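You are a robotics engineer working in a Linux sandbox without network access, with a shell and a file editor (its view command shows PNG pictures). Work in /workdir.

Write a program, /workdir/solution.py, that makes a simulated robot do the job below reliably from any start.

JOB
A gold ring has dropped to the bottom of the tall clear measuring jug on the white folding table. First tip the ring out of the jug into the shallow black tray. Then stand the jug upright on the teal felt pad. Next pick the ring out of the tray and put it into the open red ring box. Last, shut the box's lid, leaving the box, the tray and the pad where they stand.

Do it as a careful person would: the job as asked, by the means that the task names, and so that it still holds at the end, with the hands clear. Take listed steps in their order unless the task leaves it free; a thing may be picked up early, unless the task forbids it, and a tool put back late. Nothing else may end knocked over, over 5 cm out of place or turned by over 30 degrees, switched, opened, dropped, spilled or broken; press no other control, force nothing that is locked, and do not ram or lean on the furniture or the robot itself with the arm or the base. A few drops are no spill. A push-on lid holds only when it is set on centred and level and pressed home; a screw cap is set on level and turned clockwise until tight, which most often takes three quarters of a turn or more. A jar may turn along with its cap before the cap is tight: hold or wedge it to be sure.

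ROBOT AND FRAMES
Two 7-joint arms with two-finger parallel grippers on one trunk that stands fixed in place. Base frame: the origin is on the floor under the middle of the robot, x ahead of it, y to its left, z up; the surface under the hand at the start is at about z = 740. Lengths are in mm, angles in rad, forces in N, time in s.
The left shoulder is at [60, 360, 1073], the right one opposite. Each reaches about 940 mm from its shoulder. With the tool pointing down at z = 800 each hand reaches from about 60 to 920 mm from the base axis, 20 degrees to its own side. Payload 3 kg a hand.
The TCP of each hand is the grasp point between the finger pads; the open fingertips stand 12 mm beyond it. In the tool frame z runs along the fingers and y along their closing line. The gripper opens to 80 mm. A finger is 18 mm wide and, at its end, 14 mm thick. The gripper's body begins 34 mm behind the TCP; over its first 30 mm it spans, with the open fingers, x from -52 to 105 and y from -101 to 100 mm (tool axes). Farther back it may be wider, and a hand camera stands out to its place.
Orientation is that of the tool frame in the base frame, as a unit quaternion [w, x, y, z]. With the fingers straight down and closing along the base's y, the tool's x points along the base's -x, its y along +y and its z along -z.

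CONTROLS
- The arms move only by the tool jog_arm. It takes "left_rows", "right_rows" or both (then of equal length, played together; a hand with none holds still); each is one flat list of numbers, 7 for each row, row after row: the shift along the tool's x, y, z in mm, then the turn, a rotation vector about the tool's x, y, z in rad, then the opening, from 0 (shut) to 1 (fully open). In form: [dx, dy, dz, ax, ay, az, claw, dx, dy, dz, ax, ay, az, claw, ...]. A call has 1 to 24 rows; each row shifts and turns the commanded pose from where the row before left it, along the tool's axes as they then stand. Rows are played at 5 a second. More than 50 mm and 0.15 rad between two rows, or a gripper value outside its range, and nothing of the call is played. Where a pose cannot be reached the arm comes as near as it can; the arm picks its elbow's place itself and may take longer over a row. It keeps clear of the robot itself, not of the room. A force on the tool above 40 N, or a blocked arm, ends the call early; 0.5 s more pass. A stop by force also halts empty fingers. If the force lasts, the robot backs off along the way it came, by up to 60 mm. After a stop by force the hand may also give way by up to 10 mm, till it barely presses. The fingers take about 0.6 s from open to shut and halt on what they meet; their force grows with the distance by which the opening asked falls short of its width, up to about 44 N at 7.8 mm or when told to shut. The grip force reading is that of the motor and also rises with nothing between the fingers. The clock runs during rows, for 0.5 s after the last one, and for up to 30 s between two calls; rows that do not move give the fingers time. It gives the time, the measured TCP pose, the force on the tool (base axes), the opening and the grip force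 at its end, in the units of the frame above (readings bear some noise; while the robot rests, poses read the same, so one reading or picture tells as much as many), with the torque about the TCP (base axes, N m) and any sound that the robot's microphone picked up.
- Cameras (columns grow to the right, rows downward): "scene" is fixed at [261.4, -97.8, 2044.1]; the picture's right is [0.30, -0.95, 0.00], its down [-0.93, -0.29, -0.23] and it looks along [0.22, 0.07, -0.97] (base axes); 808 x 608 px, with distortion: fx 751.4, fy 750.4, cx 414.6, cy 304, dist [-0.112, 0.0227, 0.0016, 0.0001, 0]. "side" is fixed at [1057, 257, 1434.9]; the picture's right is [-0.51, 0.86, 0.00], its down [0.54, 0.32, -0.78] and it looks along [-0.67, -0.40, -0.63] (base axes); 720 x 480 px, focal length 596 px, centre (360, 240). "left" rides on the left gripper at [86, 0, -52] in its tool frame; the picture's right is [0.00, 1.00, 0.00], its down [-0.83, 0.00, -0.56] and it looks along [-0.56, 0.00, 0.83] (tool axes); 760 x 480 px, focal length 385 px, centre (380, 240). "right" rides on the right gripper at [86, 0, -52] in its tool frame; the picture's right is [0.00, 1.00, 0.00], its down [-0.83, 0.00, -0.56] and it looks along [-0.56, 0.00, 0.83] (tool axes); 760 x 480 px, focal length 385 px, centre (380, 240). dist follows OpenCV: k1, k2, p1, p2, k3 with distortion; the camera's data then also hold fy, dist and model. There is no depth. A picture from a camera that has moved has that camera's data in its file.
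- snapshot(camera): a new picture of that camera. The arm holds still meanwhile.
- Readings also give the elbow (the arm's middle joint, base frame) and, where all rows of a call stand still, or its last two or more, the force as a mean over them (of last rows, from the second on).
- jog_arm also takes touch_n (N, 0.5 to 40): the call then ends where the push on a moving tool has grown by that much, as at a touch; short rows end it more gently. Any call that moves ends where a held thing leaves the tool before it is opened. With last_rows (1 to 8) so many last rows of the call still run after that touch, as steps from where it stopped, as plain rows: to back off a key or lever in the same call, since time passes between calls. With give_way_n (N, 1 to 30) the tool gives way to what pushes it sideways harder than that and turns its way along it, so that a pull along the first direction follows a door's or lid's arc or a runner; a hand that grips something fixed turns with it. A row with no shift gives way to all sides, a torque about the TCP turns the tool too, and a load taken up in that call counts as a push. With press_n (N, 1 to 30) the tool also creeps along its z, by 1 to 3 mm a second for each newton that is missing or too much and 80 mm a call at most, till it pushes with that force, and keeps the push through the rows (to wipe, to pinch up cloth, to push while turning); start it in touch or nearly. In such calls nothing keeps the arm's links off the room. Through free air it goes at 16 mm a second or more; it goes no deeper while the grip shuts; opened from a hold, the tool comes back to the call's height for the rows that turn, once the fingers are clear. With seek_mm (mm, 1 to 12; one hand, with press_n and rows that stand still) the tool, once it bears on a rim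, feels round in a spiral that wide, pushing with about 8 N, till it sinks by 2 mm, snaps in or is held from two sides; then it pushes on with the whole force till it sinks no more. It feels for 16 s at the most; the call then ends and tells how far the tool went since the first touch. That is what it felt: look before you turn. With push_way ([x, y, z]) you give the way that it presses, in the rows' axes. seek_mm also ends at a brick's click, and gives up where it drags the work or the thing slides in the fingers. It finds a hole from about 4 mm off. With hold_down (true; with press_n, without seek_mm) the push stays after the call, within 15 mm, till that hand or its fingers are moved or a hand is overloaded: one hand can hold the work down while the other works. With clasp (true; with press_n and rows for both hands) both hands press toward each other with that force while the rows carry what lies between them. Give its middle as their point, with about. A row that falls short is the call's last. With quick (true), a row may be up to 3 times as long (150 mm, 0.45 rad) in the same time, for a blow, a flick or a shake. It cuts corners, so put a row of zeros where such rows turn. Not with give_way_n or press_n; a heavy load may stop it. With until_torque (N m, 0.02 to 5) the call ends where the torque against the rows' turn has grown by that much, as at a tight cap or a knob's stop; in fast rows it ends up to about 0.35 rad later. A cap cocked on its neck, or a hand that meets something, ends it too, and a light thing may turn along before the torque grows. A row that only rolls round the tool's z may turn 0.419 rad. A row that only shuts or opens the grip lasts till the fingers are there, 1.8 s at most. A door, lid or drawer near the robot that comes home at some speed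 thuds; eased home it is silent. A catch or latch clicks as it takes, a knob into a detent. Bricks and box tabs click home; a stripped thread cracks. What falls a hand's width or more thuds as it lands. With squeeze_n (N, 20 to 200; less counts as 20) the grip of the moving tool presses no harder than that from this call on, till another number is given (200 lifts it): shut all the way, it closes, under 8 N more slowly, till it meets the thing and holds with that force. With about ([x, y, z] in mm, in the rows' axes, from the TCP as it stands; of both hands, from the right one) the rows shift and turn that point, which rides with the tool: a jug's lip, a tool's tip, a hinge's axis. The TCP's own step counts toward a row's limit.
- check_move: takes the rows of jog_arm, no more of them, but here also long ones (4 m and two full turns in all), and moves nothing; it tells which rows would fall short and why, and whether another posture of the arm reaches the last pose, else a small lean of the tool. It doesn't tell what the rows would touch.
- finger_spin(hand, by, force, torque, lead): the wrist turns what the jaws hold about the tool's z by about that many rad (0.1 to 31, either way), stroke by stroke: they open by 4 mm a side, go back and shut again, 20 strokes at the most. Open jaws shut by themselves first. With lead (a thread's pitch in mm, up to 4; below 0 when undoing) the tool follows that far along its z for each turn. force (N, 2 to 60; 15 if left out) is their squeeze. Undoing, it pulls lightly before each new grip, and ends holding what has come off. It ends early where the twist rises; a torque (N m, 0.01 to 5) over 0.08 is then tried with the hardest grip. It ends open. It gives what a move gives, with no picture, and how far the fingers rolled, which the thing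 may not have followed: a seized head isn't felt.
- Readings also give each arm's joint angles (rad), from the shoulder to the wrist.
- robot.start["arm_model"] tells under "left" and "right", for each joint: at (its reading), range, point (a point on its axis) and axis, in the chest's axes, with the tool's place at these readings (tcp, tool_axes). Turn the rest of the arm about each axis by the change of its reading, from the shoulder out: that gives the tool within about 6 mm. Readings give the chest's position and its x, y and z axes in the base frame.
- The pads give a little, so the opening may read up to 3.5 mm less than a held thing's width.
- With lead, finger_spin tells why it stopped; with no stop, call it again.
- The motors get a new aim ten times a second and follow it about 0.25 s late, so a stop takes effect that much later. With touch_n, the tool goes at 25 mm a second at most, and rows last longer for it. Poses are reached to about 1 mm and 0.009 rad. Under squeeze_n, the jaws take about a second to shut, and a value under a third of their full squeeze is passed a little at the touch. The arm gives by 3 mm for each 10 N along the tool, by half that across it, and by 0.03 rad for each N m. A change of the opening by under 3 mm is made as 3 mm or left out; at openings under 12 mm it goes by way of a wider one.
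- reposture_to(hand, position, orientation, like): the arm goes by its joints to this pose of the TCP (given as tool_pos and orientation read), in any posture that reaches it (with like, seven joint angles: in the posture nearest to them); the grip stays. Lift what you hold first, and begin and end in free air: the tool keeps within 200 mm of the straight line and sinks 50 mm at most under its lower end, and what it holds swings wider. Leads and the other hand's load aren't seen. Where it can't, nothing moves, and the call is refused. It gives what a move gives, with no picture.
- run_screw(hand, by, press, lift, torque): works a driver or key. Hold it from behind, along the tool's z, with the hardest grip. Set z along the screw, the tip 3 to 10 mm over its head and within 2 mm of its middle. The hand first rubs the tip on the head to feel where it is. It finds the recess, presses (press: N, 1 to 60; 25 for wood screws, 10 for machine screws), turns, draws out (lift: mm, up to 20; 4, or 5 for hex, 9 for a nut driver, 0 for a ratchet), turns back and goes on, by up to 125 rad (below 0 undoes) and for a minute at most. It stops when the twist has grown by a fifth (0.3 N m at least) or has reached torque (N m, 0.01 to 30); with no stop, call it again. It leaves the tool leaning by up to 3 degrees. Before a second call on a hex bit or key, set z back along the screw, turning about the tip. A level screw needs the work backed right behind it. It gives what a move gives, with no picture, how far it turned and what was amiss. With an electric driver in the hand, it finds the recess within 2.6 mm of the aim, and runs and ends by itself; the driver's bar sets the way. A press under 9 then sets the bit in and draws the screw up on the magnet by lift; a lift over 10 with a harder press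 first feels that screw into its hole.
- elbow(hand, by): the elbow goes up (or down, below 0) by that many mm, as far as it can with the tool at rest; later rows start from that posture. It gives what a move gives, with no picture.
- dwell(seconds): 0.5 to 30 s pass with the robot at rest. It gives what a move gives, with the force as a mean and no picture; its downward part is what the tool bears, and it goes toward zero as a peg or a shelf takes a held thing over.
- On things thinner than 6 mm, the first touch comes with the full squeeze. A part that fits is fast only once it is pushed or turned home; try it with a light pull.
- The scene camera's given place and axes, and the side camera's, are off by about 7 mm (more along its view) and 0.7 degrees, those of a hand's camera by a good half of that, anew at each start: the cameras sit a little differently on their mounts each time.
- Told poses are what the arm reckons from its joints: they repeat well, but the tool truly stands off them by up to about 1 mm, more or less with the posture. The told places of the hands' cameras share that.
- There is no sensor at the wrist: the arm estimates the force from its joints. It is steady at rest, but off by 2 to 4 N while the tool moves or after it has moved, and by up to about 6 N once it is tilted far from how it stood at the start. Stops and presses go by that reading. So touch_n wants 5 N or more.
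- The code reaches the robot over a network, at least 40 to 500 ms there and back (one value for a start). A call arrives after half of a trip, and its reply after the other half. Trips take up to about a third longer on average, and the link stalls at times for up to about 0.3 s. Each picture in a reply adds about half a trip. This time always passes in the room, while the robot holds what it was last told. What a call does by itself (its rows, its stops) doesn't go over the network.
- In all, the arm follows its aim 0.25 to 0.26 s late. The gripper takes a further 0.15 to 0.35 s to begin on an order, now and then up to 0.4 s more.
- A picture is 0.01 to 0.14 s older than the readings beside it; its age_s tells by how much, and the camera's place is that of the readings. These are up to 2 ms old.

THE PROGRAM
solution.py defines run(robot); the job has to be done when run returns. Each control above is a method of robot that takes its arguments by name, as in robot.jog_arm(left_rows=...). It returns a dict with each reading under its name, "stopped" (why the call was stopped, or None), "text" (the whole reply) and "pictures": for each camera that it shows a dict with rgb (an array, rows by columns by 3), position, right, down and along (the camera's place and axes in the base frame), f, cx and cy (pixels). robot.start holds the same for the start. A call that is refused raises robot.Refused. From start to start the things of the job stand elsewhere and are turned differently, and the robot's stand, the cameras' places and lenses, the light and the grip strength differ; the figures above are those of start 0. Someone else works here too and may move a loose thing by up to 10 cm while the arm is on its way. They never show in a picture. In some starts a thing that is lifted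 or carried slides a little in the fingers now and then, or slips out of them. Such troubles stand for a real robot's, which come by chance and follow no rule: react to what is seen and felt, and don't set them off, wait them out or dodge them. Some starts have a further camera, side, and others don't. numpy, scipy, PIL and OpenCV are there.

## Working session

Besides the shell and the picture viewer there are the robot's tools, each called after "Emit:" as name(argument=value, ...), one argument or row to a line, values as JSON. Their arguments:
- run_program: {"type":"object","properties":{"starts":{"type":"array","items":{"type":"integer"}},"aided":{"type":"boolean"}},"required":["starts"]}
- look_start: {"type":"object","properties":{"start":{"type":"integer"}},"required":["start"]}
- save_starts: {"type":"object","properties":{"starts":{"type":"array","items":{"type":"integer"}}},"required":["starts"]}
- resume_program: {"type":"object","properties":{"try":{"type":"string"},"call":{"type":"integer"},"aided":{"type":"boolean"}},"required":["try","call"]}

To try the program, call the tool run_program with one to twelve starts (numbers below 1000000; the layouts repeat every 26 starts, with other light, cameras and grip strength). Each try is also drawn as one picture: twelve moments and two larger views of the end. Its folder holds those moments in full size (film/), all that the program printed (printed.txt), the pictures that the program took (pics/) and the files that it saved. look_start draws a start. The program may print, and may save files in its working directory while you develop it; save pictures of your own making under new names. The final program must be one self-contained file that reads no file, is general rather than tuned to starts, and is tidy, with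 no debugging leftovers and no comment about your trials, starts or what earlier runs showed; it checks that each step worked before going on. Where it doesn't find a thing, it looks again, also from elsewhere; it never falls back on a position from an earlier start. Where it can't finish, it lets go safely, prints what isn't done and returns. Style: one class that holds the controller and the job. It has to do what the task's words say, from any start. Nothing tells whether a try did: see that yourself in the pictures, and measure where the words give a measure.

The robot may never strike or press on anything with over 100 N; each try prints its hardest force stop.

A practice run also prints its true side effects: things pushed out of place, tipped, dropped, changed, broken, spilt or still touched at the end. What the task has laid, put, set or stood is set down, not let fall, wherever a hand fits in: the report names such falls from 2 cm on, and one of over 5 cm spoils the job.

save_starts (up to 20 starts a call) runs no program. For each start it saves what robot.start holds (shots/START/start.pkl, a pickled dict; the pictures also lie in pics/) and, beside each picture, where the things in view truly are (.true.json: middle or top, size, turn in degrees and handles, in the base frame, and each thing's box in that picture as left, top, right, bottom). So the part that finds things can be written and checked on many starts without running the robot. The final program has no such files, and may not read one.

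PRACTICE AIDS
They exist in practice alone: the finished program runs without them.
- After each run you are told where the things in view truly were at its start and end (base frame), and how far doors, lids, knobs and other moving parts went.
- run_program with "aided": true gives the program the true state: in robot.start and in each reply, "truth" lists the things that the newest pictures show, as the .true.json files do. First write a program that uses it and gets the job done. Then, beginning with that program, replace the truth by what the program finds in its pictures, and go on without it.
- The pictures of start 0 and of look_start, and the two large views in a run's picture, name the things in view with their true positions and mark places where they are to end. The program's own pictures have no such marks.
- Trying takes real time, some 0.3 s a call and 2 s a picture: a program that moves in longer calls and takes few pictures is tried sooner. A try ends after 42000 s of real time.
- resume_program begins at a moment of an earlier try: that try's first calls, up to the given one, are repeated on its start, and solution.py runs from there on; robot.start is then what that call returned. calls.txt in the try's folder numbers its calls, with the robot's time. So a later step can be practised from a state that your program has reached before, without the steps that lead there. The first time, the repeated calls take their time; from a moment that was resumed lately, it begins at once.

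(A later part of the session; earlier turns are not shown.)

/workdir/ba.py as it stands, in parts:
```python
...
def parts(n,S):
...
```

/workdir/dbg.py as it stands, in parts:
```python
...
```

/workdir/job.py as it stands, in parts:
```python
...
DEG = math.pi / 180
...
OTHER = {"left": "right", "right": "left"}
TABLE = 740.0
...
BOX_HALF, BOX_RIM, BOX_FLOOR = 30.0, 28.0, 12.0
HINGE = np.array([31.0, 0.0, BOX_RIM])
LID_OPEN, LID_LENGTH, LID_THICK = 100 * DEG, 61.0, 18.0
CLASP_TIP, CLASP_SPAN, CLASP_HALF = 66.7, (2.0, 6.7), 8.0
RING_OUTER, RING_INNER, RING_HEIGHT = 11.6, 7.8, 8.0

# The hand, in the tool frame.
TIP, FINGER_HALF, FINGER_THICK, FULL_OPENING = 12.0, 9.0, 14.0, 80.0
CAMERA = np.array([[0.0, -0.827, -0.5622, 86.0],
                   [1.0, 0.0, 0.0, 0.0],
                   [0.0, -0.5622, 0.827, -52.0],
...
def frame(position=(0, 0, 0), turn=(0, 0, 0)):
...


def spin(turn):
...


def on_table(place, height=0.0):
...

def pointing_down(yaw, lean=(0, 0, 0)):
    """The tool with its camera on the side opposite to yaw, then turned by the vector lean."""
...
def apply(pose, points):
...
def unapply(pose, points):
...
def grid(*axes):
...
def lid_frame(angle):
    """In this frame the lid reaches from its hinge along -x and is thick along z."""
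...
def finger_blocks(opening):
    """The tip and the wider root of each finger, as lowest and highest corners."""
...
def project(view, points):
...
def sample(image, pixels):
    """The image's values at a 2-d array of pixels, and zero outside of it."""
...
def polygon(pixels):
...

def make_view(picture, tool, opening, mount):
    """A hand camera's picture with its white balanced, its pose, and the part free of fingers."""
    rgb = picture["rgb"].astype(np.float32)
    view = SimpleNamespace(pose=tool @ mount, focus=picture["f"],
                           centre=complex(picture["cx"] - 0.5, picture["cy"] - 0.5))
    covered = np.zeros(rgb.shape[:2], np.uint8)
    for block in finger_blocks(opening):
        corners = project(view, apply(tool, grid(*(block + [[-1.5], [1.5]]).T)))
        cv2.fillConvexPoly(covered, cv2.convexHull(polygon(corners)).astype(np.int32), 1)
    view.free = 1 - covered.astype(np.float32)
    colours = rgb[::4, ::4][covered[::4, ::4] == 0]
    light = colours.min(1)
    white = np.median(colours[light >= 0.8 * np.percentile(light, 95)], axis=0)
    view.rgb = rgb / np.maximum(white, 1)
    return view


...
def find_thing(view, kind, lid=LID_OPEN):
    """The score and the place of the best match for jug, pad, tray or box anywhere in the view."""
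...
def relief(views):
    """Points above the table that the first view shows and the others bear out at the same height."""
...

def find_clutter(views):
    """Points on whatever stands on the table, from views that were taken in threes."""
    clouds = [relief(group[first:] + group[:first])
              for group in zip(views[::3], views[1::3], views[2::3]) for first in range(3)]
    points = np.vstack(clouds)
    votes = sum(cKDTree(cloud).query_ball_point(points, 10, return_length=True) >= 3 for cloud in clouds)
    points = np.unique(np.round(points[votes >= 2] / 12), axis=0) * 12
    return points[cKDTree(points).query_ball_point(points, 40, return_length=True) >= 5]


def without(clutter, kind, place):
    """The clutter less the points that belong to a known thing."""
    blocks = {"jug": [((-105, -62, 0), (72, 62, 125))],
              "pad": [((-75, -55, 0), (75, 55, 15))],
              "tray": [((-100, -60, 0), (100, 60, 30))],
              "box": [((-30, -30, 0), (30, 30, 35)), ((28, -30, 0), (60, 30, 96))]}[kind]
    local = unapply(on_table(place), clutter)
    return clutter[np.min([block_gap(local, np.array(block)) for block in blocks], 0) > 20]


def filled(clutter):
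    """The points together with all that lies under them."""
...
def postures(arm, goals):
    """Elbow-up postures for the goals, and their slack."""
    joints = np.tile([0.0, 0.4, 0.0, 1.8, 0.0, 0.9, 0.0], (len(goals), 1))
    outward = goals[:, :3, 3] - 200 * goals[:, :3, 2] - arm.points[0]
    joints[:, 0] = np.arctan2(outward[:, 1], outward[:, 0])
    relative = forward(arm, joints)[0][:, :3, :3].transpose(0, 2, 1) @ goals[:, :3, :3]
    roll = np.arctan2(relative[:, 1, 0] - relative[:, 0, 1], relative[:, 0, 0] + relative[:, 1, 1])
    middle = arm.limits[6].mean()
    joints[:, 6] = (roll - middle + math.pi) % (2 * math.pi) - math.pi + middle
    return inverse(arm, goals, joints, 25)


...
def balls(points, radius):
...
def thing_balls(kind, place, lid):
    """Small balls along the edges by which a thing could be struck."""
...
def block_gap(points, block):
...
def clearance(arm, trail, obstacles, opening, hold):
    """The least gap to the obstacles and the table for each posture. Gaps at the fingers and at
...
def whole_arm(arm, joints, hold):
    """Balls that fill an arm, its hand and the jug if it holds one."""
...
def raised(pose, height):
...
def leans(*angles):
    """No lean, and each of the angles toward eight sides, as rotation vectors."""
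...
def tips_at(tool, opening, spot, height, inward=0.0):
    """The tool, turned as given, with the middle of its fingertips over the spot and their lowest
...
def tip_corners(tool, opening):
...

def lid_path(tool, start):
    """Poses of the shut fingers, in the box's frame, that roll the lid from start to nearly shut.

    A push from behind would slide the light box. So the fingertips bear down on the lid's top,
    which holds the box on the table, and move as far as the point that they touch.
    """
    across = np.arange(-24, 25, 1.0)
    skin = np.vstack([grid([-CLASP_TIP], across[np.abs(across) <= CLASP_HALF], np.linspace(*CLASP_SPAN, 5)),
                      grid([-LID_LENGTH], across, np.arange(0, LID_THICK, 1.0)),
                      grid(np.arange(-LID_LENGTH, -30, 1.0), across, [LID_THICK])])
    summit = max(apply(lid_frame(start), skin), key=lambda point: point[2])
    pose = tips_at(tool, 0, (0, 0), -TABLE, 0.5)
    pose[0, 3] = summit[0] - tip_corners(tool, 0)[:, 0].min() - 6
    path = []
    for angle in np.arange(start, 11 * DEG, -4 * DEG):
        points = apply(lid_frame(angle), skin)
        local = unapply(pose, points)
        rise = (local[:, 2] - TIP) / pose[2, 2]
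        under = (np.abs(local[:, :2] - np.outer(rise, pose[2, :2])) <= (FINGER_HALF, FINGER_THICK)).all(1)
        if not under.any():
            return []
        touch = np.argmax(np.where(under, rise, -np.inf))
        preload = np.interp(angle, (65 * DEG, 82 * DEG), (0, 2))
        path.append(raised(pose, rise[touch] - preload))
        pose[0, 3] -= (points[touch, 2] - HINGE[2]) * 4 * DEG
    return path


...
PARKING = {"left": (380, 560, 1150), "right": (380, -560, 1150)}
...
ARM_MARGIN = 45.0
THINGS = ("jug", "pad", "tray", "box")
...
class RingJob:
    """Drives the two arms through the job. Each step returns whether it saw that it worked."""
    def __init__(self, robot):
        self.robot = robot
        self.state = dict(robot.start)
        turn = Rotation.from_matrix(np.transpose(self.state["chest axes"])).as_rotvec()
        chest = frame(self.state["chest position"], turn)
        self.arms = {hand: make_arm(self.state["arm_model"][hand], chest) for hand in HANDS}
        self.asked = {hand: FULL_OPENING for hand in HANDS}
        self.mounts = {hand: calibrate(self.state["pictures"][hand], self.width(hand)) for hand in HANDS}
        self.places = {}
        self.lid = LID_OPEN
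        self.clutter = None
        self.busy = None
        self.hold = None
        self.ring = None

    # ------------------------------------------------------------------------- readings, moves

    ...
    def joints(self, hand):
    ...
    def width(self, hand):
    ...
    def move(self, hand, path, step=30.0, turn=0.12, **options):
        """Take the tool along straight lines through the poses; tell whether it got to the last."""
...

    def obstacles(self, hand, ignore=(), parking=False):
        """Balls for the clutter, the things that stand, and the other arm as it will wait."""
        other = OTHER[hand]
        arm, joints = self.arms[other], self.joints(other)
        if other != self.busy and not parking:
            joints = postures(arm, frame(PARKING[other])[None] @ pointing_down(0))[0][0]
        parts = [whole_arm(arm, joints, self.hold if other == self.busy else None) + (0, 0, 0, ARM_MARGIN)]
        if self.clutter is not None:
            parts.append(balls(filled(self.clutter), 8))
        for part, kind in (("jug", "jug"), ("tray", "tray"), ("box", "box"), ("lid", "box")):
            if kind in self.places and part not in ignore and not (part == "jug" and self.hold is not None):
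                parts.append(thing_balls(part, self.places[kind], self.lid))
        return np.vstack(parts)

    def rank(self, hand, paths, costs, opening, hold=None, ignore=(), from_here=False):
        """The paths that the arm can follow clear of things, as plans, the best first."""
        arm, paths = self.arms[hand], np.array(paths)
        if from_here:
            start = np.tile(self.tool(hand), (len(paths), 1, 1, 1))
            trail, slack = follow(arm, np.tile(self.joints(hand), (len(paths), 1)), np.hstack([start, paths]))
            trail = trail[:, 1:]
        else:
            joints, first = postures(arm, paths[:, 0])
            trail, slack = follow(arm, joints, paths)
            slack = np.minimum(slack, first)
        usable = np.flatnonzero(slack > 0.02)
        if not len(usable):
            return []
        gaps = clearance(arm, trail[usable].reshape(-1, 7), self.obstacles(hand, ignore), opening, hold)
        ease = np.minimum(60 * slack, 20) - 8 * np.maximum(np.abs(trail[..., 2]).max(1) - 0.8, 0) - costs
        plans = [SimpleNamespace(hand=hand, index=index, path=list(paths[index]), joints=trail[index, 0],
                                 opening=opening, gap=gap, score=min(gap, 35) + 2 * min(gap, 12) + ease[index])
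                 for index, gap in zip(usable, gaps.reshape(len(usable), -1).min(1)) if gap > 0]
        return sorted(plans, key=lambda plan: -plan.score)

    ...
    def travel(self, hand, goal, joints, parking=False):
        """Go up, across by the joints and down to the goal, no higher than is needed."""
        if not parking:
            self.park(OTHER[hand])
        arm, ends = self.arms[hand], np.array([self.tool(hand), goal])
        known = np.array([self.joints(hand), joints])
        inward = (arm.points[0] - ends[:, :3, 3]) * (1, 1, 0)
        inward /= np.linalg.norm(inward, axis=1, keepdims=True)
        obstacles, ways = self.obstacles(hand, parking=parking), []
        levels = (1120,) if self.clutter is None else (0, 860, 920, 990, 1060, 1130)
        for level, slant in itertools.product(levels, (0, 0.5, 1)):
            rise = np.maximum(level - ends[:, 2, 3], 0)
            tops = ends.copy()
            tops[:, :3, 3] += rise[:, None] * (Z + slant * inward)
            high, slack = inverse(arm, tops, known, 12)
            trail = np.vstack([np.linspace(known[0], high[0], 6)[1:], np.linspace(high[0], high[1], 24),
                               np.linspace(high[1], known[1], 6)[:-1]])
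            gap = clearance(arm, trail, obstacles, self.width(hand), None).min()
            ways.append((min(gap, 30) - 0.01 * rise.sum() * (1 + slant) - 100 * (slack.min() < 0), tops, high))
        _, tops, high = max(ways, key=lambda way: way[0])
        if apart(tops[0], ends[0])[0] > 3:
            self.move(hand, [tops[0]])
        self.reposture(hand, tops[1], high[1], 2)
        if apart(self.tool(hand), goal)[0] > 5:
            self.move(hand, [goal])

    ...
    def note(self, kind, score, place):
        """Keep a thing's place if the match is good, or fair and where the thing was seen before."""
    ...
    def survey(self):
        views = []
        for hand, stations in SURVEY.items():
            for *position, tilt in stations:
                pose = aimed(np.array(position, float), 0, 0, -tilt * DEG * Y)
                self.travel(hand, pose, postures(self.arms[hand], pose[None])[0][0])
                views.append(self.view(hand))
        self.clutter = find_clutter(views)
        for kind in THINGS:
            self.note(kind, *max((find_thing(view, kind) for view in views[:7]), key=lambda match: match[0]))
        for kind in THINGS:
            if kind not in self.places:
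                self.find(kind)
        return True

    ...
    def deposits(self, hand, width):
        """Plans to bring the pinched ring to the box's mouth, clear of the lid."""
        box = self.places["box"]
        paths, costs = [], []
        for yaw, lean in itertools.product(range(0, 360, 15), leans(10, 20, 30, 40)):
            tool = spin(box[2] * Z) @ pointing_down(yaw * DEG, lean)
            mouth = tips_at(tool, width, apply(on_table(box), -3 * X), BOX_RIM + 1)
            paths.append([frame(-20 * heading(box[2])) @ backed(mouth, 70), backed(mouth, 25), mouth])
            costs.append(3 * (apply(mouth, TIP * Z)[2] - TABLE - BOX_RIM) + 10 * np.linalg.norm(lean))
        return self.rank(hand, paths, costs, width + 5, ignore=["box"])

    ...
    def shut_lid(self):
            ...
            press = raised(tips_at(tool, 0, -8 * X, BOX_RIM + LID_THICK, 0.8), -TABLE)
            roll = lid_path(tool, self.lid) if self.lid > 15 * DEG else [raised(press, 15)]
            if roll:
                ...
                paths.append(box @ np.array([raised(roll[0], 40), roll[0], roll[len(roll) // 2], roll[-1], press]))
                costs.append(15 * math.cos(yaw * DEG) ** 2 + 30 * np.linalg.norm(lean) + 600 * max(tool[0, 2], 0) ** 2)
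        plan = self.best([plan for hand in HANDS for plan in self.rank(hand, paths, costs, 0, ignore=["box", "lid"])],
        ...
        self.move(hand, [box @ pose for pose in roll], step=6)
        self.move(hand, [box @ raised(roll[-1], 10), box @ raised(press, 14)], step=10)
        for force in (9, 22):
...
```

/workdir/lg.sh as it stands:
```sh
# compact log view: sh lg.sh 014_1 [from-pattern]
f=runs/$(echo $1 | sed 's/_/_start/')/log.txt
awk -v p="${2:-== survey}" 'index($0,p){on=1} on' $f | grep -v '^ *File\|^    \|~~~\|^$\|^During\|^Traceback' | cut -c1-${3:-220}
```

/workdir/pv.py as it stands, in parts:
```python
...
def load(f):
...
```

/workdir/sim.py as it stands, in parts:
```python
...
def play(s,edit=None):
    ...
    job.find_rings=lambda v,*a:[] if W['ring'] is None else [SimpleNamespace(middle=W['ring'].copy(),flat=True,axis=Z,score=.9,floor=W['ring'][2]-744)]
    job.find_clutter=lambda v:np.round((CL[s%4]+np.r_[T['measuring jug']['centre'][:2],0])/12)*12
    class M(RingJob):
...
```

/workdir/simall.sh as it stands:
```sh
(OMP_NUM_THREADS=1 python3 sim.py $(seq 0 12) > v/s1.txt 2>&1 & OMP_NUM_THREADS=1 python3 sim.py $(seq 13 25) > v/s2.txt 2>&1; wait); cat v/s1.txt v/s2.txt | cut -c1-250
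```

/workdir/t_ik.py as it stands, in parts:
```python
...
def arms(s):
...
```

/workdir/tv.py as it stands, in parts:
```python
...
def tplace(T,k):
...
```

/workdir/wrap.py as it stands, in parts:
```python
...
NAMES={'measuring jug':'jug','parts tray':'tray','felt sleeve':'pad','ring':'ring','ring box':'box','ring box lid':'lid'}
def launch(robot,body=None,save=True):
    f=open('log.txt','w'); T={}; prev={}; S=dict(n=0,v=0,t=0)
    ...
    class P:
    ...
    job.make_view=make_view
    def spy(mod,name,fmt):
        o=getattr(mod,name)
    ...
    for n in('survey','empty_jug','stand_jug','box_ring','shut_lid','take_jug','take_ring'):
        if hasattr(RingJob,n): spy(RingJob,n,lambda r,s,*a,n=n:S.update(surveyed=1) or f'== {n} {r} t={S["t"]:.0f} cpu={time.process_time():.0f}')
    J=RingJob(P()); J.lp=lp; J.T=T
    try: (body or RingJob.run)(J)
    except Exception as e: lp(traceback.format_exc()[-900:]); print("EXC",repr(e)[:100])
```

```bash
cd /workdir
python3 - <<'E'
p='src/d_arm.py'; s=open(p).read()
s=s.replace("""    joints[:, 0] = np.arctan2(outward[:, 1], outward[:, 0])
""","""    mirror = np.sign(arm.axes[0, 2])
    joints[:, 0] = mirror * np.arctan2(outward[:, 1], outward[:, 0])
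""").replace("joints[:, 6] = (roll - middle","joints[:, 6] = (mirror * roll - middle")
open(p,'w').write(s)
p='src/c_vision2.py'; s=open(p).read()
s=s.replace('''def find_clutter(views):
    """Points on whatever stands on the table, from views that were taken in threes."""
''','''def find_clutter(views, places):
    """Points on whatever else stands on the table, from views that were taken in threes."""
    for view, (kind, place) in itertools.product(views, places.items()):
        for block in BULK[kind]:
            cover(view, on_table(place), np.array(block))
''')
a=s.index('    blocks = {"jug"'); b=s.index('    local = unapply(on_table(place), clutter)')
s=s[:a]+s[b:]
s=s.replace("for block in blocks], 0) > 20]","for block in BULK[kind]], 0) > 12]")
open(p,'w').write(s)
p='src/a_head.py'; s=open(p).read()
s=s.replace('''RING_OUTER, RING_INNER, RING_HEIGHT = 11.6, 7.8, 8.0
''','''RING_OUTER, RING_INNER, RING_HEIGHT = 11.6, 7.8, 8.0
BULK = {"jug": [((-62, -62, 0), (72, 62, 122)), ((-103, -12, 20), (-55, 12, 115))],
        "pad": [((-75, -55, 0), (75, 55, 8))],
        "tray": [((-100, -60, 0), (100, 60, 25))],
        "box": [((-30, -30, 0), (30, 30, 30)), ((28, -30, 25), (60, 30, 94))]}
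''')
open(p,'w').write(s)
p='src/b_vision.py'; s=open(p).read()
s=s.replace('''def make_view(picture''','''def cover(view, pose, block):
    """Mark the part of a view that shows a block as not free."""
    corners = project(view, apply(pose, grid(*(block + [[-1.5], [1.5]]).T)))
    cv2.fillConvexPoly(view.free, cv2.convexHull(polygon(corners)).astype(np.int32), 0)


def make_view(picture''')
a=s.index('    view = SimpleNamespace(pose=tool @ mount'); b=s.index('    light = colours.min(1)')
s=s[:a]+'''    view = SimpleNamespace(pose=tool @ mount, focus=picture["f"], free=np.ones(rgb.shape[:2], np.float32),
                           centre=complex(picture["cx"] - 0.5, picture["cy"] - 0.5))
    for block in finger_blocks(opening):
        cover(view, tool, block)
    colours = rgb[::4, ::4][view.free[::4, ::4] > 0]
'''+s[b:]
open(p,'w').write(s)
p='src/f_job.py'; s=open(p).read()
s=s.replace('''        self.clutter = find_clutter(views)
        for kind in THINGS:
            self.note(kind, *max((find_thing(view, kind) for view in views[:7]), key=lambda match: match[0]))
''','''        for kind in THINGS:
            self.note(kind, *max((find_thing(view, kind, self.lid) for view in views[:7]), key=lambda match: match[0]))
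        self.clutter = find_clutter(views, self.places)
''')
s=s.replace("        self.clutter = None\n","        self.clutter = np.empty((0, 3))\n")
s=s.replace('''        if self.clutter is not None:
            parts.append(balls(filled(self.clutter), 8))
''','''        parts.append(balls(filled(self.clutter), 8))
''')
s=s.replace("levels = (1120,) if self.clutter is None else (0, 860, 920, 990, 1060, 1130)","levels = (0, 860, 920, 990, 1060, 1130) if self.places else (1120,)")
s=s.replace('''        for yaw, lean in itertools.product(range(0, 360, 15), leans(10, 20, 30, 40)):
            tool = spin(box[2] * Z) @ pointing_down(yaw * DEG, lean)
            mouth = tips_at(tool, width, apply(on_table(box), -3 * X), BOX_RIM + 1)
''','''        for yaw, lean, height in itertools.product(range(0, 360, 15), leans(10, 20, 30, 40), (1, 10)):
            tool = spin(box[2] * Z) @ pointing_down(yaw * DEG, lean)
            mouth = tips_at(tool, width, apply(on_table(box), -3 * X), BOX_RIM + height)
''')
open(p,'w').write(s)
p='sim.py'; s=open(p).read()
s=s.replace("job.find_clutter=lambda v:","job.find_clutter=lambda v,p:")
open(p,'w').write(s)
E
sh mk.sh; cat > tc2.py <<'E'
import sys,glob,os,pickle,pv,tv
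from job import *
out=[]
for r in sys.argv[1:]:
  for r in sorted(glob.glob('runs/'+r)):
    vs=[pv.load(f'{r}/v{n:02d}.pkl') for n in range(2,11)]; T=vs[-1].truth; P={k:tv.tplace(T,k) for k in tv.KN}
    c=find_clutter(vs,P); j=np.r_[T['measuring jug']['centre'][:2],0]
    nb=c[np.linalg.norm(c[:,:2]-P['box'][:2],axis=1)<85]-j; nb=nb[(np.hypot(nb[:,0]-270,nb[:,1]+110)>32)&(nb[:,1]>-170)]
    c=c-j; out.append(c); ph=c[(c[:,0]<130)&(c[:,1]>-520)]
    b=c[np.hypot(c[:,0]-270,c[:,1]+110)<25]; g=c[np.hypot(c[:,0]-276,c[:,1]+256)<110]
    print(r[5:].ljust(12),f'ph{len(ph):3d}/{ph[:,2].max() if len(ph) else 0:3.0f} b{len(b):2d}/{b[:,2].max() if len(b) else 0:3.0f} g{len(g)}/{g[:,2].max():.0f} nearbox',nb.astype(int).tolist()[:6])
pickle.dump(out[:4],open('clutter.pkl','wb'))
E
python3 tc2.py 015_start42 015_start45 015_start40 015_start43 '016_*' 014_start1; sh simall.sh
```

```text
015_start42  ph  0/  0 b19/852 g173/1020 nearbox [[218, 17, 804], [302, -103, 852], [302, -55, 792], [302, -43, 792], [302, -43, 804], [302, -31, 792]]
015_start45  ph  0/  0 b43/852 g206/1020 nearbox []
015_start40  ph  0/  0 b47/852 g233/1020 nearbox []
015_start43  ph  4/828 b45/852 g238/1020 nearbox []
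016_start40  ph  0/  0 b42/852 g238/1020 nearbox [[258, -79, 816], [258, -79, 828]]
016_start41  ph  0/  0 b30/852 g263/1020 nearbox []
016_start43  ph  3/828 b44/852 g251/1020 nearbox []
016_start44  ph  6/804 b44/852 g246/1020 nearbox []
016_start45  ph  0/  0 b48/852 g208/1020 nearbox []
016_start8   ph  0/  0 b24/852 g281/1020 nearbox []
014_start1   ph  0/  0 b31/852 g250/1020 nearbox []
0 take:l39 tip:39 bring:45 pick:r27 bring:r31 shut:r23 z[-0.  -0.5] q4 1.31 18s
1 take:r37 tip:37 bring:50 pick:r27 bring:r9 shut:r50 z[0.   0.17] q4 1.55 14s
2 take:r39 tip:46 bring:50 pick:r27 bring:r13 shut:r32 z[-0.   -0.17] q4 1.72 18s
3 take:r27 tip:37 bring:44 pick:r27 bring:r21 shut:l39 z[-0. -0.] q4 1.59 17s
4 take:r38 tip:38 bring:45 pick:r27 bring:r31 shut:r33 z[0.24 0.24] q4 0.96 13s
5 take:r39 tip:42 bring:45 pick:r27 bring:r31 shut:r8 z[ 0.   -0.17] q4 1.74 18s
6 take:r35 tip:35 bring:45 pick:l27 bring:l31 shut:l31 z[0.   0.34] q4 1.14 13s
7 take:r39 tip:49 bring:45 pick:r27 bring:r28 shut:r21 z[0.   0.34] q4 1.66 19s
8 take:r39 tip:48 bring:45 pick:r27 bring:r17 shut:l21 z[0.35 0.35] q4 0.75 12s
9 take:r27 tip:30 bring:41 pick:r27 bring:r12 shut:r29 z[-0.  0.] q4 1.86 17s
10 take:r32 tip:44 bring:45 pick:l28 bring:l10 shut:l34 z[-0.12  0.12] q4 1.62 15s
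11 take:r40 tip:40 bring:47 pick:r27 bring:r9 shut:r13 z[-0.35 -0.35] q4 2.02 17s
12 take:r36 tip:47 bring:50 pick:l27 bring:l21 shut:r40 z[0. 0.] q4 1.41 14s
13 take:r39 tip:50 bring:45 pick:r27 bring:r31 shut:l37 z[-0.  -0.5] q4 0.87 11s
14 take:r39 tip:47 bring:45 pick:r27 bring:r6 shut:l25 z[-0.35 -0.35] q4 1.53 12s
15 take:r31 tip:42 bring:45 pick:l27 bring:l13 shut:l41 z[0. 0.] q4 1.02 13s
16 take:r39 tip:42 bring:45 pick:l27 bring:l4 RuntimeError('there is no clear way to shut the lid') 15s
17 take:r29 tip:30 bring:45 pick:r27 bring:r17 shut:r27 z[-0. -0.] q4 1.58 18s
18 take:l40 tip:40 short[ 151. -241. 1130.] short[ 151. -241. 1130.] bring:50 pick:r27 bring:r31 shut:r15 z[ 0. -0.] q4 1.19 19s
19 take:r37 tip:39 bring:38 pick:r27 bring:r12 shut:r30 z[-0. -0.] q4 2.39 13s
20 take:r35 tip:48 bring:50 pick:l11 bring:l10 shut:l37 z[-0.24  0.24] q4 1.37 11s
21 take:r39 tip:42 bring:43 pick:r27 bring:r17 shut:l33 z[-0.   -0.17] q4 1.23 12s
22 take:r39 tip:40 bring:45 pick:r27 bring:r31 shut:l18 z[0. 0.] q4 1.22 21s
23 take:r39 tip:46 bring:45 pick:l28 bring:l30 shut:l44 z[-0.   -0.34] q4 0.97 12s
24 take:r39 tip:39 bring:45 pick:l27 bring:l26 shut:r50 z[0. 0.] q4 1.66 17s
25 take:r39 tip:40 bring:44 pick:r27 bring:r31 shut:r18 z[ 0.   -0.34] q4 1.34 19s
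```

```bash
cd /workdir && cat > tc3.py <<'E'
import sys,glob,os,pickle,pv,tv
from job import *
def bare(view,size,thr):
    light=np.log(cv2.GaussianBlur(view.rgb.min(2),(0,0),1.5)+0.05); k=np.ones((size,size))
    low=cv2.erode(light,k)
    return ((cv2.dilate(light,k)-low<thr)&(low>math.log(0.6))&(cv2.erode(view.free,k)>0)).astype(np.float32)
for r in sys.argv[1:]:
  for r in sorted(glob.glob('runs/'+r)):
    f=r+'/c3.pkl'
    vs=[pv.load(f'{r}/v{n:02d}.pkl') for n in range(2,11)]; T=vs[-1].truth; P={k:tv.tplace(T,k) for k in tv.KN}
    for view,(kind,place) in itertools.product(vs,P.items()):
        for block in BULK[kind]: cover(view,on_table(place),np.array(block))
    if not os.path.exists(f): pickle.dump([relief(g[i:]+g[:i]) for g in zip(vs[::3],vs[1::3],vs[2::3]) for i in range(3)],open(f,'wb'))
    C=pickle.load(open(f,'rb')); j=np.r_[T['measuring jug']['centre'][:2],0]; out=[]
    p0=np.vstack(C); p0=p0[sum(cKDTree(c).query_ball_point(p0,10,return_length=True)>=3 for c in C)>=2]
    for size,thr in((1,-1),(9,.08),(13,.12),(5,.05)):
        n=sum(sample(bare(v,size,thr),project(v,p0)[None])[0]>.5 for v in vs); p=p0[n<1]
        c=np.unique(np.round(p/12),axis=0)*12; c=c[cKDTree(c).query_ball_point(c,40,return_length=True)>=5]
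        for k in P: c=without(c,k,P[k])
        c=c-j; db=np.hypot(c[:,0]-270,c[:,1]+110)
        ph=c[((c[:,0]<130)&(c[:,1]>-520))|((c[:,1]>-150)&(c[:,0]<350)&(db>30))]
        b=c[db<25]; g=c[np.hypot(c[:,0]-276,c[:,1]+256)<110]
        out.append(f'ph{len(ph):3d}/{ph[:,2].max() if len(ph) else 0:3.0f} b{len(b):2d}/{b[:,2].max() if len(b) else 0:3.0f} g{len(g)}')
        if size==9: keep=ph
    print(r[5:].ljust(12),*out,keep.astype(int).tolist()[:4],sep=' | ')
E
python3 tc3.py '015_*' '016_*' 014_start1
```

```text
015_start40  | ph  2/816 b47/852 g233 | ph  2/816 b45/852 g233 | ph  2/816 b46/852 g233 | ph  2/816 b38/852 g233 | [[294, -139, 816], [306, -139, 816]]
015_start41  | ph 10/840 b37/852 g248 | ph  8/840 b35/852 g248 | ph 10/840 b37/852 g248 | ph  7/828 b30/852 g245 | [[234, -117, 828], [234, -117, 840], [246, -129, 816], [270, -141, 816]]
015_start42  | ph 21/852 b19/852 g173 | ph  8/804 b19/852 g169 | ph 11/816 b19/852 g170 | ph  5/792 b15/852 g168 | [[302, -55, 792], [302, -43, 792], [302, -43, 804], [302, -31, 792]]
015_start43  | ph  8/828 b45/852 g238 | ph  4/816 b44/852 g238 | ph  4/816 b42/852 g238 | ph  3/804 b35/852 g238 | [[246, -137, 816], [306, -149, 804], [318, -149, 792], [318, -149, 804]]
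015_start44  | ph 19/852 b46/852 g240 | ph  8/852 b42/852 g240 | ph 10/852 b44/852 g240 | ph  8/852 b31/852 g238 | [[270, -141, 840], [270, -141, 852], [282, -141, 840], [294, -141, 792]]
015_start45  | ph  5/840 b43/852 g206 | ph  3/816 b42/852 g206 | ph  3/816 b43/852 g206 | ph  3/816 b36/852 g206 | [[260, -141, 816], [272, -141, 816], [308, -141, 804]]
016_start40  | ph 22/840 b42/852 g238 | ph 14/840 b41/852 g237 | ph 14/840 b41/852 g238 | ph 11/840 b37/852 g237 | [[246, 17, 792], [246, 29, 780], [246, 29, 792], [246, 29, 804]]
016_start41  | ph  7/828 b30/852 g263 | ph  7/828 b29/852 g262 | ph  7/828 b30/852 g262 | ph  6/816 b26/852 g261 | [[246, -129, 816], [258, -81, 828], [282, -141, 804], [294, -141, 792]]
016_start43  | ph  6/828 b44/852 g251 | ph  1/816 b42/852 g251 | ph  1/816 b42/852 g251 | ph  0/  0 b37/852 g249 | [[246, -137, 816]]
016_start44  | ph 15/852 b44/852 g246 | ph  6/852 b41/852 g246 | ph  7/852 b41/852 g246 | ph  5/852 b36/852 g245 | [[282, -81, 840], [282, -81, 852], [294, -141, 792], [306, -141, 792]]
016_start45  | ph  4/816 b48/852 g208 | ph  1/792 b46/852 g208 | ph  2/804 b46/852 g208 | ph  0/  0 b38/852 g208 | [[308, -141, 792]]
016_start8   | ph  5/840 b22/852 g281 | ph  5/840 b19/852 g281 | ph  5/840 b22/852 g281 | ph  3/840 b16/852 g276 | [[258, -139, 828], [258, -139, 840], [282, -139, 816], [282, -139, 828]]
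014_start1   | ph  3/816 b31/852 g250 | ph  3/816 b31/852 g250 | ph  3/816 b31/852 g250 | ph  3/816 b29/852 g248 | [[244, -127, 816], [256, -139, 816], [328, -139, 804]]
```

```bash
cd /workdir && python3 - <<'E'
p='src/c_vision2.py'; s=open(p).read()
s=s.replace('''def find_clutter(views, places):''','''def shows_bare(view, points):
    """Whether the view shows nothing but the even white of the table at each point."""
    light = np.log(cv2.GaussianBlur(view.rgb.min(2), (0, 0), 1.5) * view.free + 0.05)
    low, high = cv2.erode(light, np.ones((7, 7))), cv2.dilate(light, np.ones((7, 7)))
    return sample(np.float32((high - low < 0.06) & (low > -0.5)), project(view, points)[:, None])[:, 0] > 0.5


def find_clutter(views, places):''')
s=s.replace('''    points = np.unique(np.round(points[votes >= 2] / 12), axis=0) * 12
''','''    points = points[votes >= 2]
    points = points[~np.any([shows_bare(view, points) for view in views], 0)]
    points = np.unique(np.round(points / 12), axis=0) * 12
''')
s=s.replace('''    """The clutter less the points that belong to a known thing."""
    local = unapply(on_table(place), clutter)
    return clutter[np.min([block_gap(local, np.array(block)) for block in BULK[kind]], 0) > 12]
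''','''    """The clutter less the points that lie on a known thing or just over it."""
    local = unapply(on_table(place), clutter)
    return clutter[np.min([block_gap(local, np.add(block, [0 * Z, 50 * Z])) for block in BULK[kind]], 0) > 12]
''')
open(p,'w').write(s)

p='src/e_paths.py'; s=open(p).read()
a=s.index('def lid_path')
s=s[:a]+'''def lid_path(tool, start, preload):
    """Poses of the shut fingers, in the box's frame, that roll the lid from start to nearly shut.

    A push from behind would slide the light box. So the fingertips bear down on the lid's top,
    which holds the box on the table, and move as far as the point that they touch. Tips that face
    backward would skid off the clasp: these set their lowest edge on the lid beside it.
    """
    across = np.arange(-28, 29, 1.0)
    skin = np.vstack([grid([-CLASP_TIP], across[np.abs(across) <= CLASP_HALF], np.linspace(*CLASP_SPAN, 5)),
                      grid([-LID_LENGTH], across, np.arange(0, LID_THICK, 1.0)),
                      grid(np.arange(-LID_LENGTH, -30, 1.0), across, [LID_THICK])])
    backward = max(math.asin(tool[0, 2]), 0)
    if backward > 12 * DEG and start > 75 * DEG:
        edge = apply(lid_frame(start), (-LID_LENGTH, math.copysign(23, tool[1, 2]), 6))
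        pose = tips_at(tool, 0, edge, -TABLE, 1.0)
    else:
        summit = max(apply(lid_frame(start), skin), key=lambda point: point[2])
        pose = tips_at(tool, 0, (0, 0), -TABLE, 0.5)
        pose[0, 3] = summit[0] - tip_corners(tool, 0)[:, 0].min() - 6
    path = []
    for angle in np.arange(start, 11 * DEG, -4 * DEG):
        points = apply(lid_frame(angle), skin)
        local = unapply(pose, points)
        rise = (local[:, 2] - TIP) / pose[2, 2]
        under = (np.abs(local[:, :2] - np.outer(rise, pose[2, :2])) <= (FINGER_HALF, FINGER_THICK)).all(1)
        if not under.any():
            return []
        touch = np.argmax(np.where(under, rise, -np.inf))
        path.append(raised(pose, rise[touch] - np.interp(angle + backward, (65 * DEG, 82 * DEG), (0, preload))))
        pose[0, 3] -= (points[touch, 2] - HINGE[2]) * 4 * DEG
    return path
'''
open(p,'w').write(s)

p='src/f_job.py'; s=open(p).read()
s=s.replace("lid_path(tool, self.lid)","lid_path(tool, self.lid, self.preload)")
s=s.replace("600 * max(tool[0, 2], 0) ** 2","150 * max(tool[0, 2], 0) ** 2")
s=s.replace("        self.ring = None\n","        self.ring = None\n        self.preload = 2.0\n",1)
s=s.replace("""        self.move(hand, [box @ raised(roll[-1], 10), box""","""        self.preload = min(self.preload + 1.5, 5.0)
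        self.move(hand, [box @ raised(roll[-1], 10), box""")
a=s.index('    def obstacles('); b=s.index('    def rank(')
s=s[:a]+'''    def gaps(self, hand, trail, opening, hold=None, ignore=(), parking=False):
        """For each posture, the least gap to the things, the clutter and the other arm as it will wait.
        The clutter is mapped larger than it is, so a slight overlap with it counts as a very small gap."""
        other = OTHER[hand]
        arm, joints = self.arms[other], self.joints(other)
        if other != self.busy and not parking:
            joints = postures(arm, frame(PARKING[other])[None] @ pointing_down(0))[0][0]
        things = [whole_arm(arm, joints, self.hold if other == self.busy else None) + (0, 0, 0, ARM_MARGIN)]
        for part, kind in (("jug", "jug"), ("tray", "tray"), ("box", "box"), ("lid", "box")):
            if kind in self.places and part not in ignore and not (part == "jug" and self.hold is not None):
                things.append(thing_balls(part, self.places[kind], self.lid))
        known, mapped = (clearance(self.arms[hand], trail, obstacles, opening, hold)
                         for obstacles in (np.vstack(things), balls(filled(self.clutter), 8)))
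        return np.minimum(known, np.maximum(mapped, (mapped + 14) / 4))

'''+s[b:]
s=s.replace("gaps = clearance(arm, trail[usable].reshape(-1, 7), self.obstacles(hand, ignore), opening, hold)","gaps = self.gaps(hand, trail[usable].reshape(-1, 7), opening, hold, ignore)")
s=s.replace("obstacles, ways = self.obstacles(hand, parking=parking), []","ways = []")
s=s.replace("gap = clearance(arm, trail, obstacles, self.width(hand), None).min()","gap = self.gaps(hand, trail, self.width(hand), parking=parking).min()")
open(p,'w').write(s)

p='wrap.py'; s=open(p).read()
s=s.replace("def launch(robot,body=None,save=True):","def launch(robot,body=None,save=True,state=None):")
s=s.replace("""S.update(surveyed=1) or f'== {n} {r} t={S["t"]:.0f} cpu={time.process_time():.0f}')""","""S.update(surveyed=1) or keep(s) or f'== {n} {r} t={S["t"]:.0f} cpu={time.process_time():.0f} call={S["n"]}')""")
s=s.replace("""    def spy(mod""","""    def keep(s): pickle.dump(({k:({a:b for a,b in v.items() if a!='pictures'} if k=='state' else v) for k,v in s.__dict__.items() if k not in('robot','lp','T')},dict(T)),open(f's{S["n"]}.pkl','wb'))
    def spy(mod""")
s=s.replace("    J=RingJob(P()); J.lp=lp; J.T=T\n","""    if state:
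        d,t=pickle.load(open(state,'rb')); J=RingJob.__new__(RingJob); J.__dict__.update(d); J.robot=P(); J.state.update(robot.start); S['surveyed']=1
        for k in t: T.setdefault(k,t[k])
    else: J=RingJob(P())
    J.lp=lp; J.T=T
""")
open(p,'w').write(s)
E
sh mk.sh; python3 tc2.py 015_start42 015_start45 015_start40 015_start43 >/dev/null; sh simall.sh | sed 's/ take.*pick:/ /'
python3 - <<'E'
import sys; sys.path.insert(0,'/workdir')
import pv,tv,pickle
from job import *
st=pickle.load(open('shots/8/start.pkl','rb')); J=RingJob(SimpleNamespace(start=st)); r='runs/016_start8'
vs=[pv.load(f'{r}/v{n:02d}.pkl') for n in range(2,11)]; T=vs[-1].truth
J.clutter=find_clutter(vs,{k:tv.tplace(T,k) for k in tv.KN}); T=pv.load(f'{r}/v20.pkl').truth; J.places={k:tv.tplace(T,k) for k in tv.KN}
d={k:v for k,v in J.__dict__.items() if k!='robot'}; d['state'].pop('pictures'); pickle.dump((d,T),open(r+'/s93.pkl','wb'))
E
sed -n 88,95p runs/016_start8/calls.txt
```

```text
0 r27 bring:r31 shut:r23 z[-0.  -0.5] q4 1.31 18s
1 r27 bring:r9 shut:r50 z[0.   0.17] q4 1.55 14s
2 r27 bring:r13 shut:r32 z[-0.   -0.17] q4 1.72 19s
3 r27 bring:r21 shut:l39 z[-0. -0.] q4 1.59 18s
4 r27 bring:r31 shut:r34 z[ 0.34 -0.  ] q4 1.01 14s
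5 r27 bring:r31 shut:r12 z[0.24 0.24] q4 1.90 20s
6 l27 bring:l31 shut:l28 z[0.12 0.12] q4 0.95 14s
7 r27 bring:r31 shut:r20 z[0.17 0.  ] q4 1.45 18s
8 l27 bring:l31 shut:l17 z[ 0.5 -0. ] q4 0.92 12s
9 r27 bring:r12 shut:r29 z[-0.  0.] q4 1.86 17s
10 l28 bring:l10 shut:l34 z[-0.12  0.12] q4 1.62 15s
11 r27 bring:r7 shut:r18 z[-0.5 -0. ] q4 1.94 16s
12 l27 bring:l31 shut:r43 z[0. 0.] q4 1.41 14s
13 r27 bring:r31 shut:l37 z[-0.  -0.5] q4 0.87 12s
14 r27 bring:r6 shut:l25 z[-0.35 -0.35] q4 1.53 13s
15 l27 bring:l13 shut:l43 z[0. 0.] q4 1.02 14s
16 l27 bring:l1 shut:l29 z[0.  0.5] q4 1.92 16s
17 r27 bring:r17 shut:r27 z[-0. -0.] q4 1.58 18s
18 r27 bring:r31 shut:l32 z[ 0.17 -0.  ] q4 1.13 21s
19 r27 bring:r12 shut:r30 z[-0. -0.] q4 2.39 15s
20 l11 bring:l17 shut:l44 z[-0.    0.34] q4 1.39 12s
21 r27 bring:r17 shut:l33 z[-0.   -0.17] q4 1.23 13s
22 r27 bring:r31 shut:l31 z[0.12 0.12] q4 1.44 20s
23 l28 bring:l31 shut:l44 z[-0.   -0.34] q4 0.97 12s
24 l27 bring:l26 shut:r50 z[0. 0.] q4 1.66 17s
25 r27 bring:r31 shut:r17 z[ 0.17 -0.  ] q4 1.58 19s
88 170.1 s jog_arm
89 171.7 s jog_arm
90 174.0 s jog_arm
91 177.6 s reposture_to
92 178.8 s dwell
93 179.0 s snapshot
94 183.0 s jog_arm
95 186.5 s reposture_to
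```

```bash
cd /workdir && cat > solution.py <<'E'
import sys; sys.path.insert(0,'/workdir')
import wrap,job
from job import *
def body(J):
    om=J.move
    def move(hand,path,*a,**k):
        if len(path)>15:
            for i in range(0,len(path),3): r=om(hand,path[i:i+3],*a,**k)
            return r
        return om(hand,path,*a,**k)
    J.move=move
    J.shut_lid()
def run(robot): wrap.launch(robot,body,state='/workdir/runs/016_start8/s93.pkl')
E
```

```text
(no output)
```

Emit:
resume_program(
  try="016_start8",
  call=93,
  aided=true,
)

```text
start 8: the program ran to its end; ended at 215 s after 22 calls; force stops 0; side effects: none; picture: runs/017_start8/film.png
truly, at the start (base frame, mm): measuring jug middle [630.0, 115.0, 800.0], turned -90.0 degrees; parts tray middle [546.0, -197.0, 752.0], turned 168.0 degrees; felt sleeve middle [495.0, 100.0, 743.0], turned -90.0 degrees; ring middle [627.0, 130.0, 748.0], turned -90.0 degrees; ring box middle [823.0, 42.0, 754.0], turned -118.0 degrees; ring box lid middle [863.0, 21.0, 798.0], turned to 100.0 degrees (shut 0.0, open 100.0); open wax tin middle [820.0, 165.0, 747.0], turned -90.0 degrees; suede bag middle [906.0, -141.0, 879.0], turned -150.0 degrees; round bag middle [880.0, -286.0, 829.0], turned -80.0 degrees; polishing cloth middle [755.0, -413.0, 741.0], its own corners [[683.0, -213.0, 741.0], [700.0, -610.0, 742.0], [818.0, -611.0, 741.0], [801.0, -214.0, 741.0]], 100% lying open
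truly, at the end (base frame, mm): measuring jug middle [508.0, 91.0, 806.0], turned -30.0 degrees; parts tray middle [546.0, -197.0, 752.0], turned 168.0 degrees; felt sleeve middle [495.0, 100.0, 743.0], turned -90.0 degrees; ring middle [876.0, 40.0, 756.0], turned -106.0 degrees; ring box middle [867.0, 44.0, 754.0], turned -108.0 degrees; ring box lid middle [867.0, 44.0, 777.0], turned to 0.0 degrees (shut 0.0, open 100.0); foundation bottle cap middle [902.0, 4.0, 828.0], turned -91.0 degrees; open wax tin middle [820.0, 165.0, 747.0], turned -90.0 degrees; foundation bottle middle [902.0, 4.0, 787.0], turned -91.0 degrees; wax sponge middle [920.0, 175.0, 753.0]; suede bag middle [906.0, -141.0, 879.0], turned -150.0 degrees; perfume bottle cap middle [1020.0, -12.0, 827.0], turned -80.0 degrees; perfume bottle middle [1020.0, -12.0, 785.0], turned -80.0 degrees; powder compact lid middle [1039.0, 80.0, 755.0], turned to -0.0 degrees (shut 0.0, open 115.0); powder compact middle [1040.0, 80.0, 745.0], turned -70.0 degrees; cream pot cap middle [1080.0, -75.0, 782.0], turned -90.0 degrees
truly, parts that move: ring box lid turns from 0 (shut) to 100 (open) degrees: 100 at the start, 0 to 100 on the way, 0 at the end; powder compact lid turns from 0 (shut) to 115 (open) degrees: -0 at the start, -0 to -0 on the way, -0 at the end
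EXC AttributeError("Can't get local object 'body.<locals>.move'")
```

```bash
cd /workdir && sh lg.sh 017_8 plan 170 | grep -v 'lid [1-9][0-9] v'
```

```text
   plan shut the lid: left #373 gap 3 score -43 q [0.4, 1.1, 0.0, 0.9, 0.0, 0.6, -2.7]
1 183s jog l [752.4, 1.6, 988.9] w 0.0 Fz -1.9
2 186s rep l [759.9, 34.4, 990.4] w 0.0 Fz -1.8
3 188s jog l [855.8, -10.4, 883.9] w 0.0 Fz 0.2
   lid 100 v0 box 0.77 err [0.4, -0.4, 0.0]
6 190s jog l [856.8, -11.2, 853.0] w 0.0 Fz -1.0
7 192s jog l [850.3, -7.5, 846.1] w 0.0 Fz 1.6 lid[860, 23, 799, 93, 0]
8 193s jog l [837.9, -0.9, 846.6] w 0.0 Fz 3.0 lid[854, 26, 801, 80, 0]
9 195s jog l [827.2, 6.2, 838.9] w 0.0 Fz 1.4 ring[832, 38, 765, -115, 22] box[831, 39, 764, -117, 22] lid[853, 28, 797, 35, 0]
10 196s jog l [815.8, 9.7, 838.0] w 0.0 Fz -1.7 ring[837, 36, 759, -115, 12] box[827, 41, 760, -117, 12] lid[844, 33, 797, 35, 0]
11 197s jog l [805.8, 16.5, 834.1] w 0.0 Fz -3.5 ring[836, 37, 756, -114, 0] box[827, 42, 754, -116, 0] lid[836, 37, 793, 34, 0]
12 199s jog l [795.7, 22.2, 826.9] w 0.0 Fz -2.5
13 200s jog l [787.1, 25.1, 817.9] w 0.0 Fz -2.0 lid[834, 38, 791, 27, 0]
14 201s jog l [783.0, 28.5, 809.4] w 0.0 Fz -0.1
15 203s jog l [817.3, 38.3, 817.1] w 0.0 Fz -1.9 ring[863, 43, 756, -111, 0] box[853, 48, 754, -113, 0] lid[859, 45, 789, 24, 0]
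16 207s jog l [817.6, 38.1, 791.8] w 0.0 Fz 0.6 ring[876, 40, 756, -106, 0] box[867, 44, 754, -108, 0] lid[866, 44, 778, 0, 0] foundation bottle[902, 4, 787, -91, 0] foun
17 208s jog l [817.7, 38.2, 791.7] w 0.0 Fz 0.5
18 210s jog l [816.9, 38.7, 873.2] w 0.0 Fz -0.9
19 211s jog l [816.9, 38.4, 873.6] w 80.0 Fz -0.8
20 214s rep l [757.6, 79.1, 948.5] w 80.0 Fz -2.8
   lid 0 v1 box 0.07 err [-37.6, -4.0, -19.2]
   lid 100 v1 box 0.15 err [-43.2, 6.8, 1.2]
/wrap.py", line 45, in g
AttributeError: Can't get local object 'body.<locals>.move'
```

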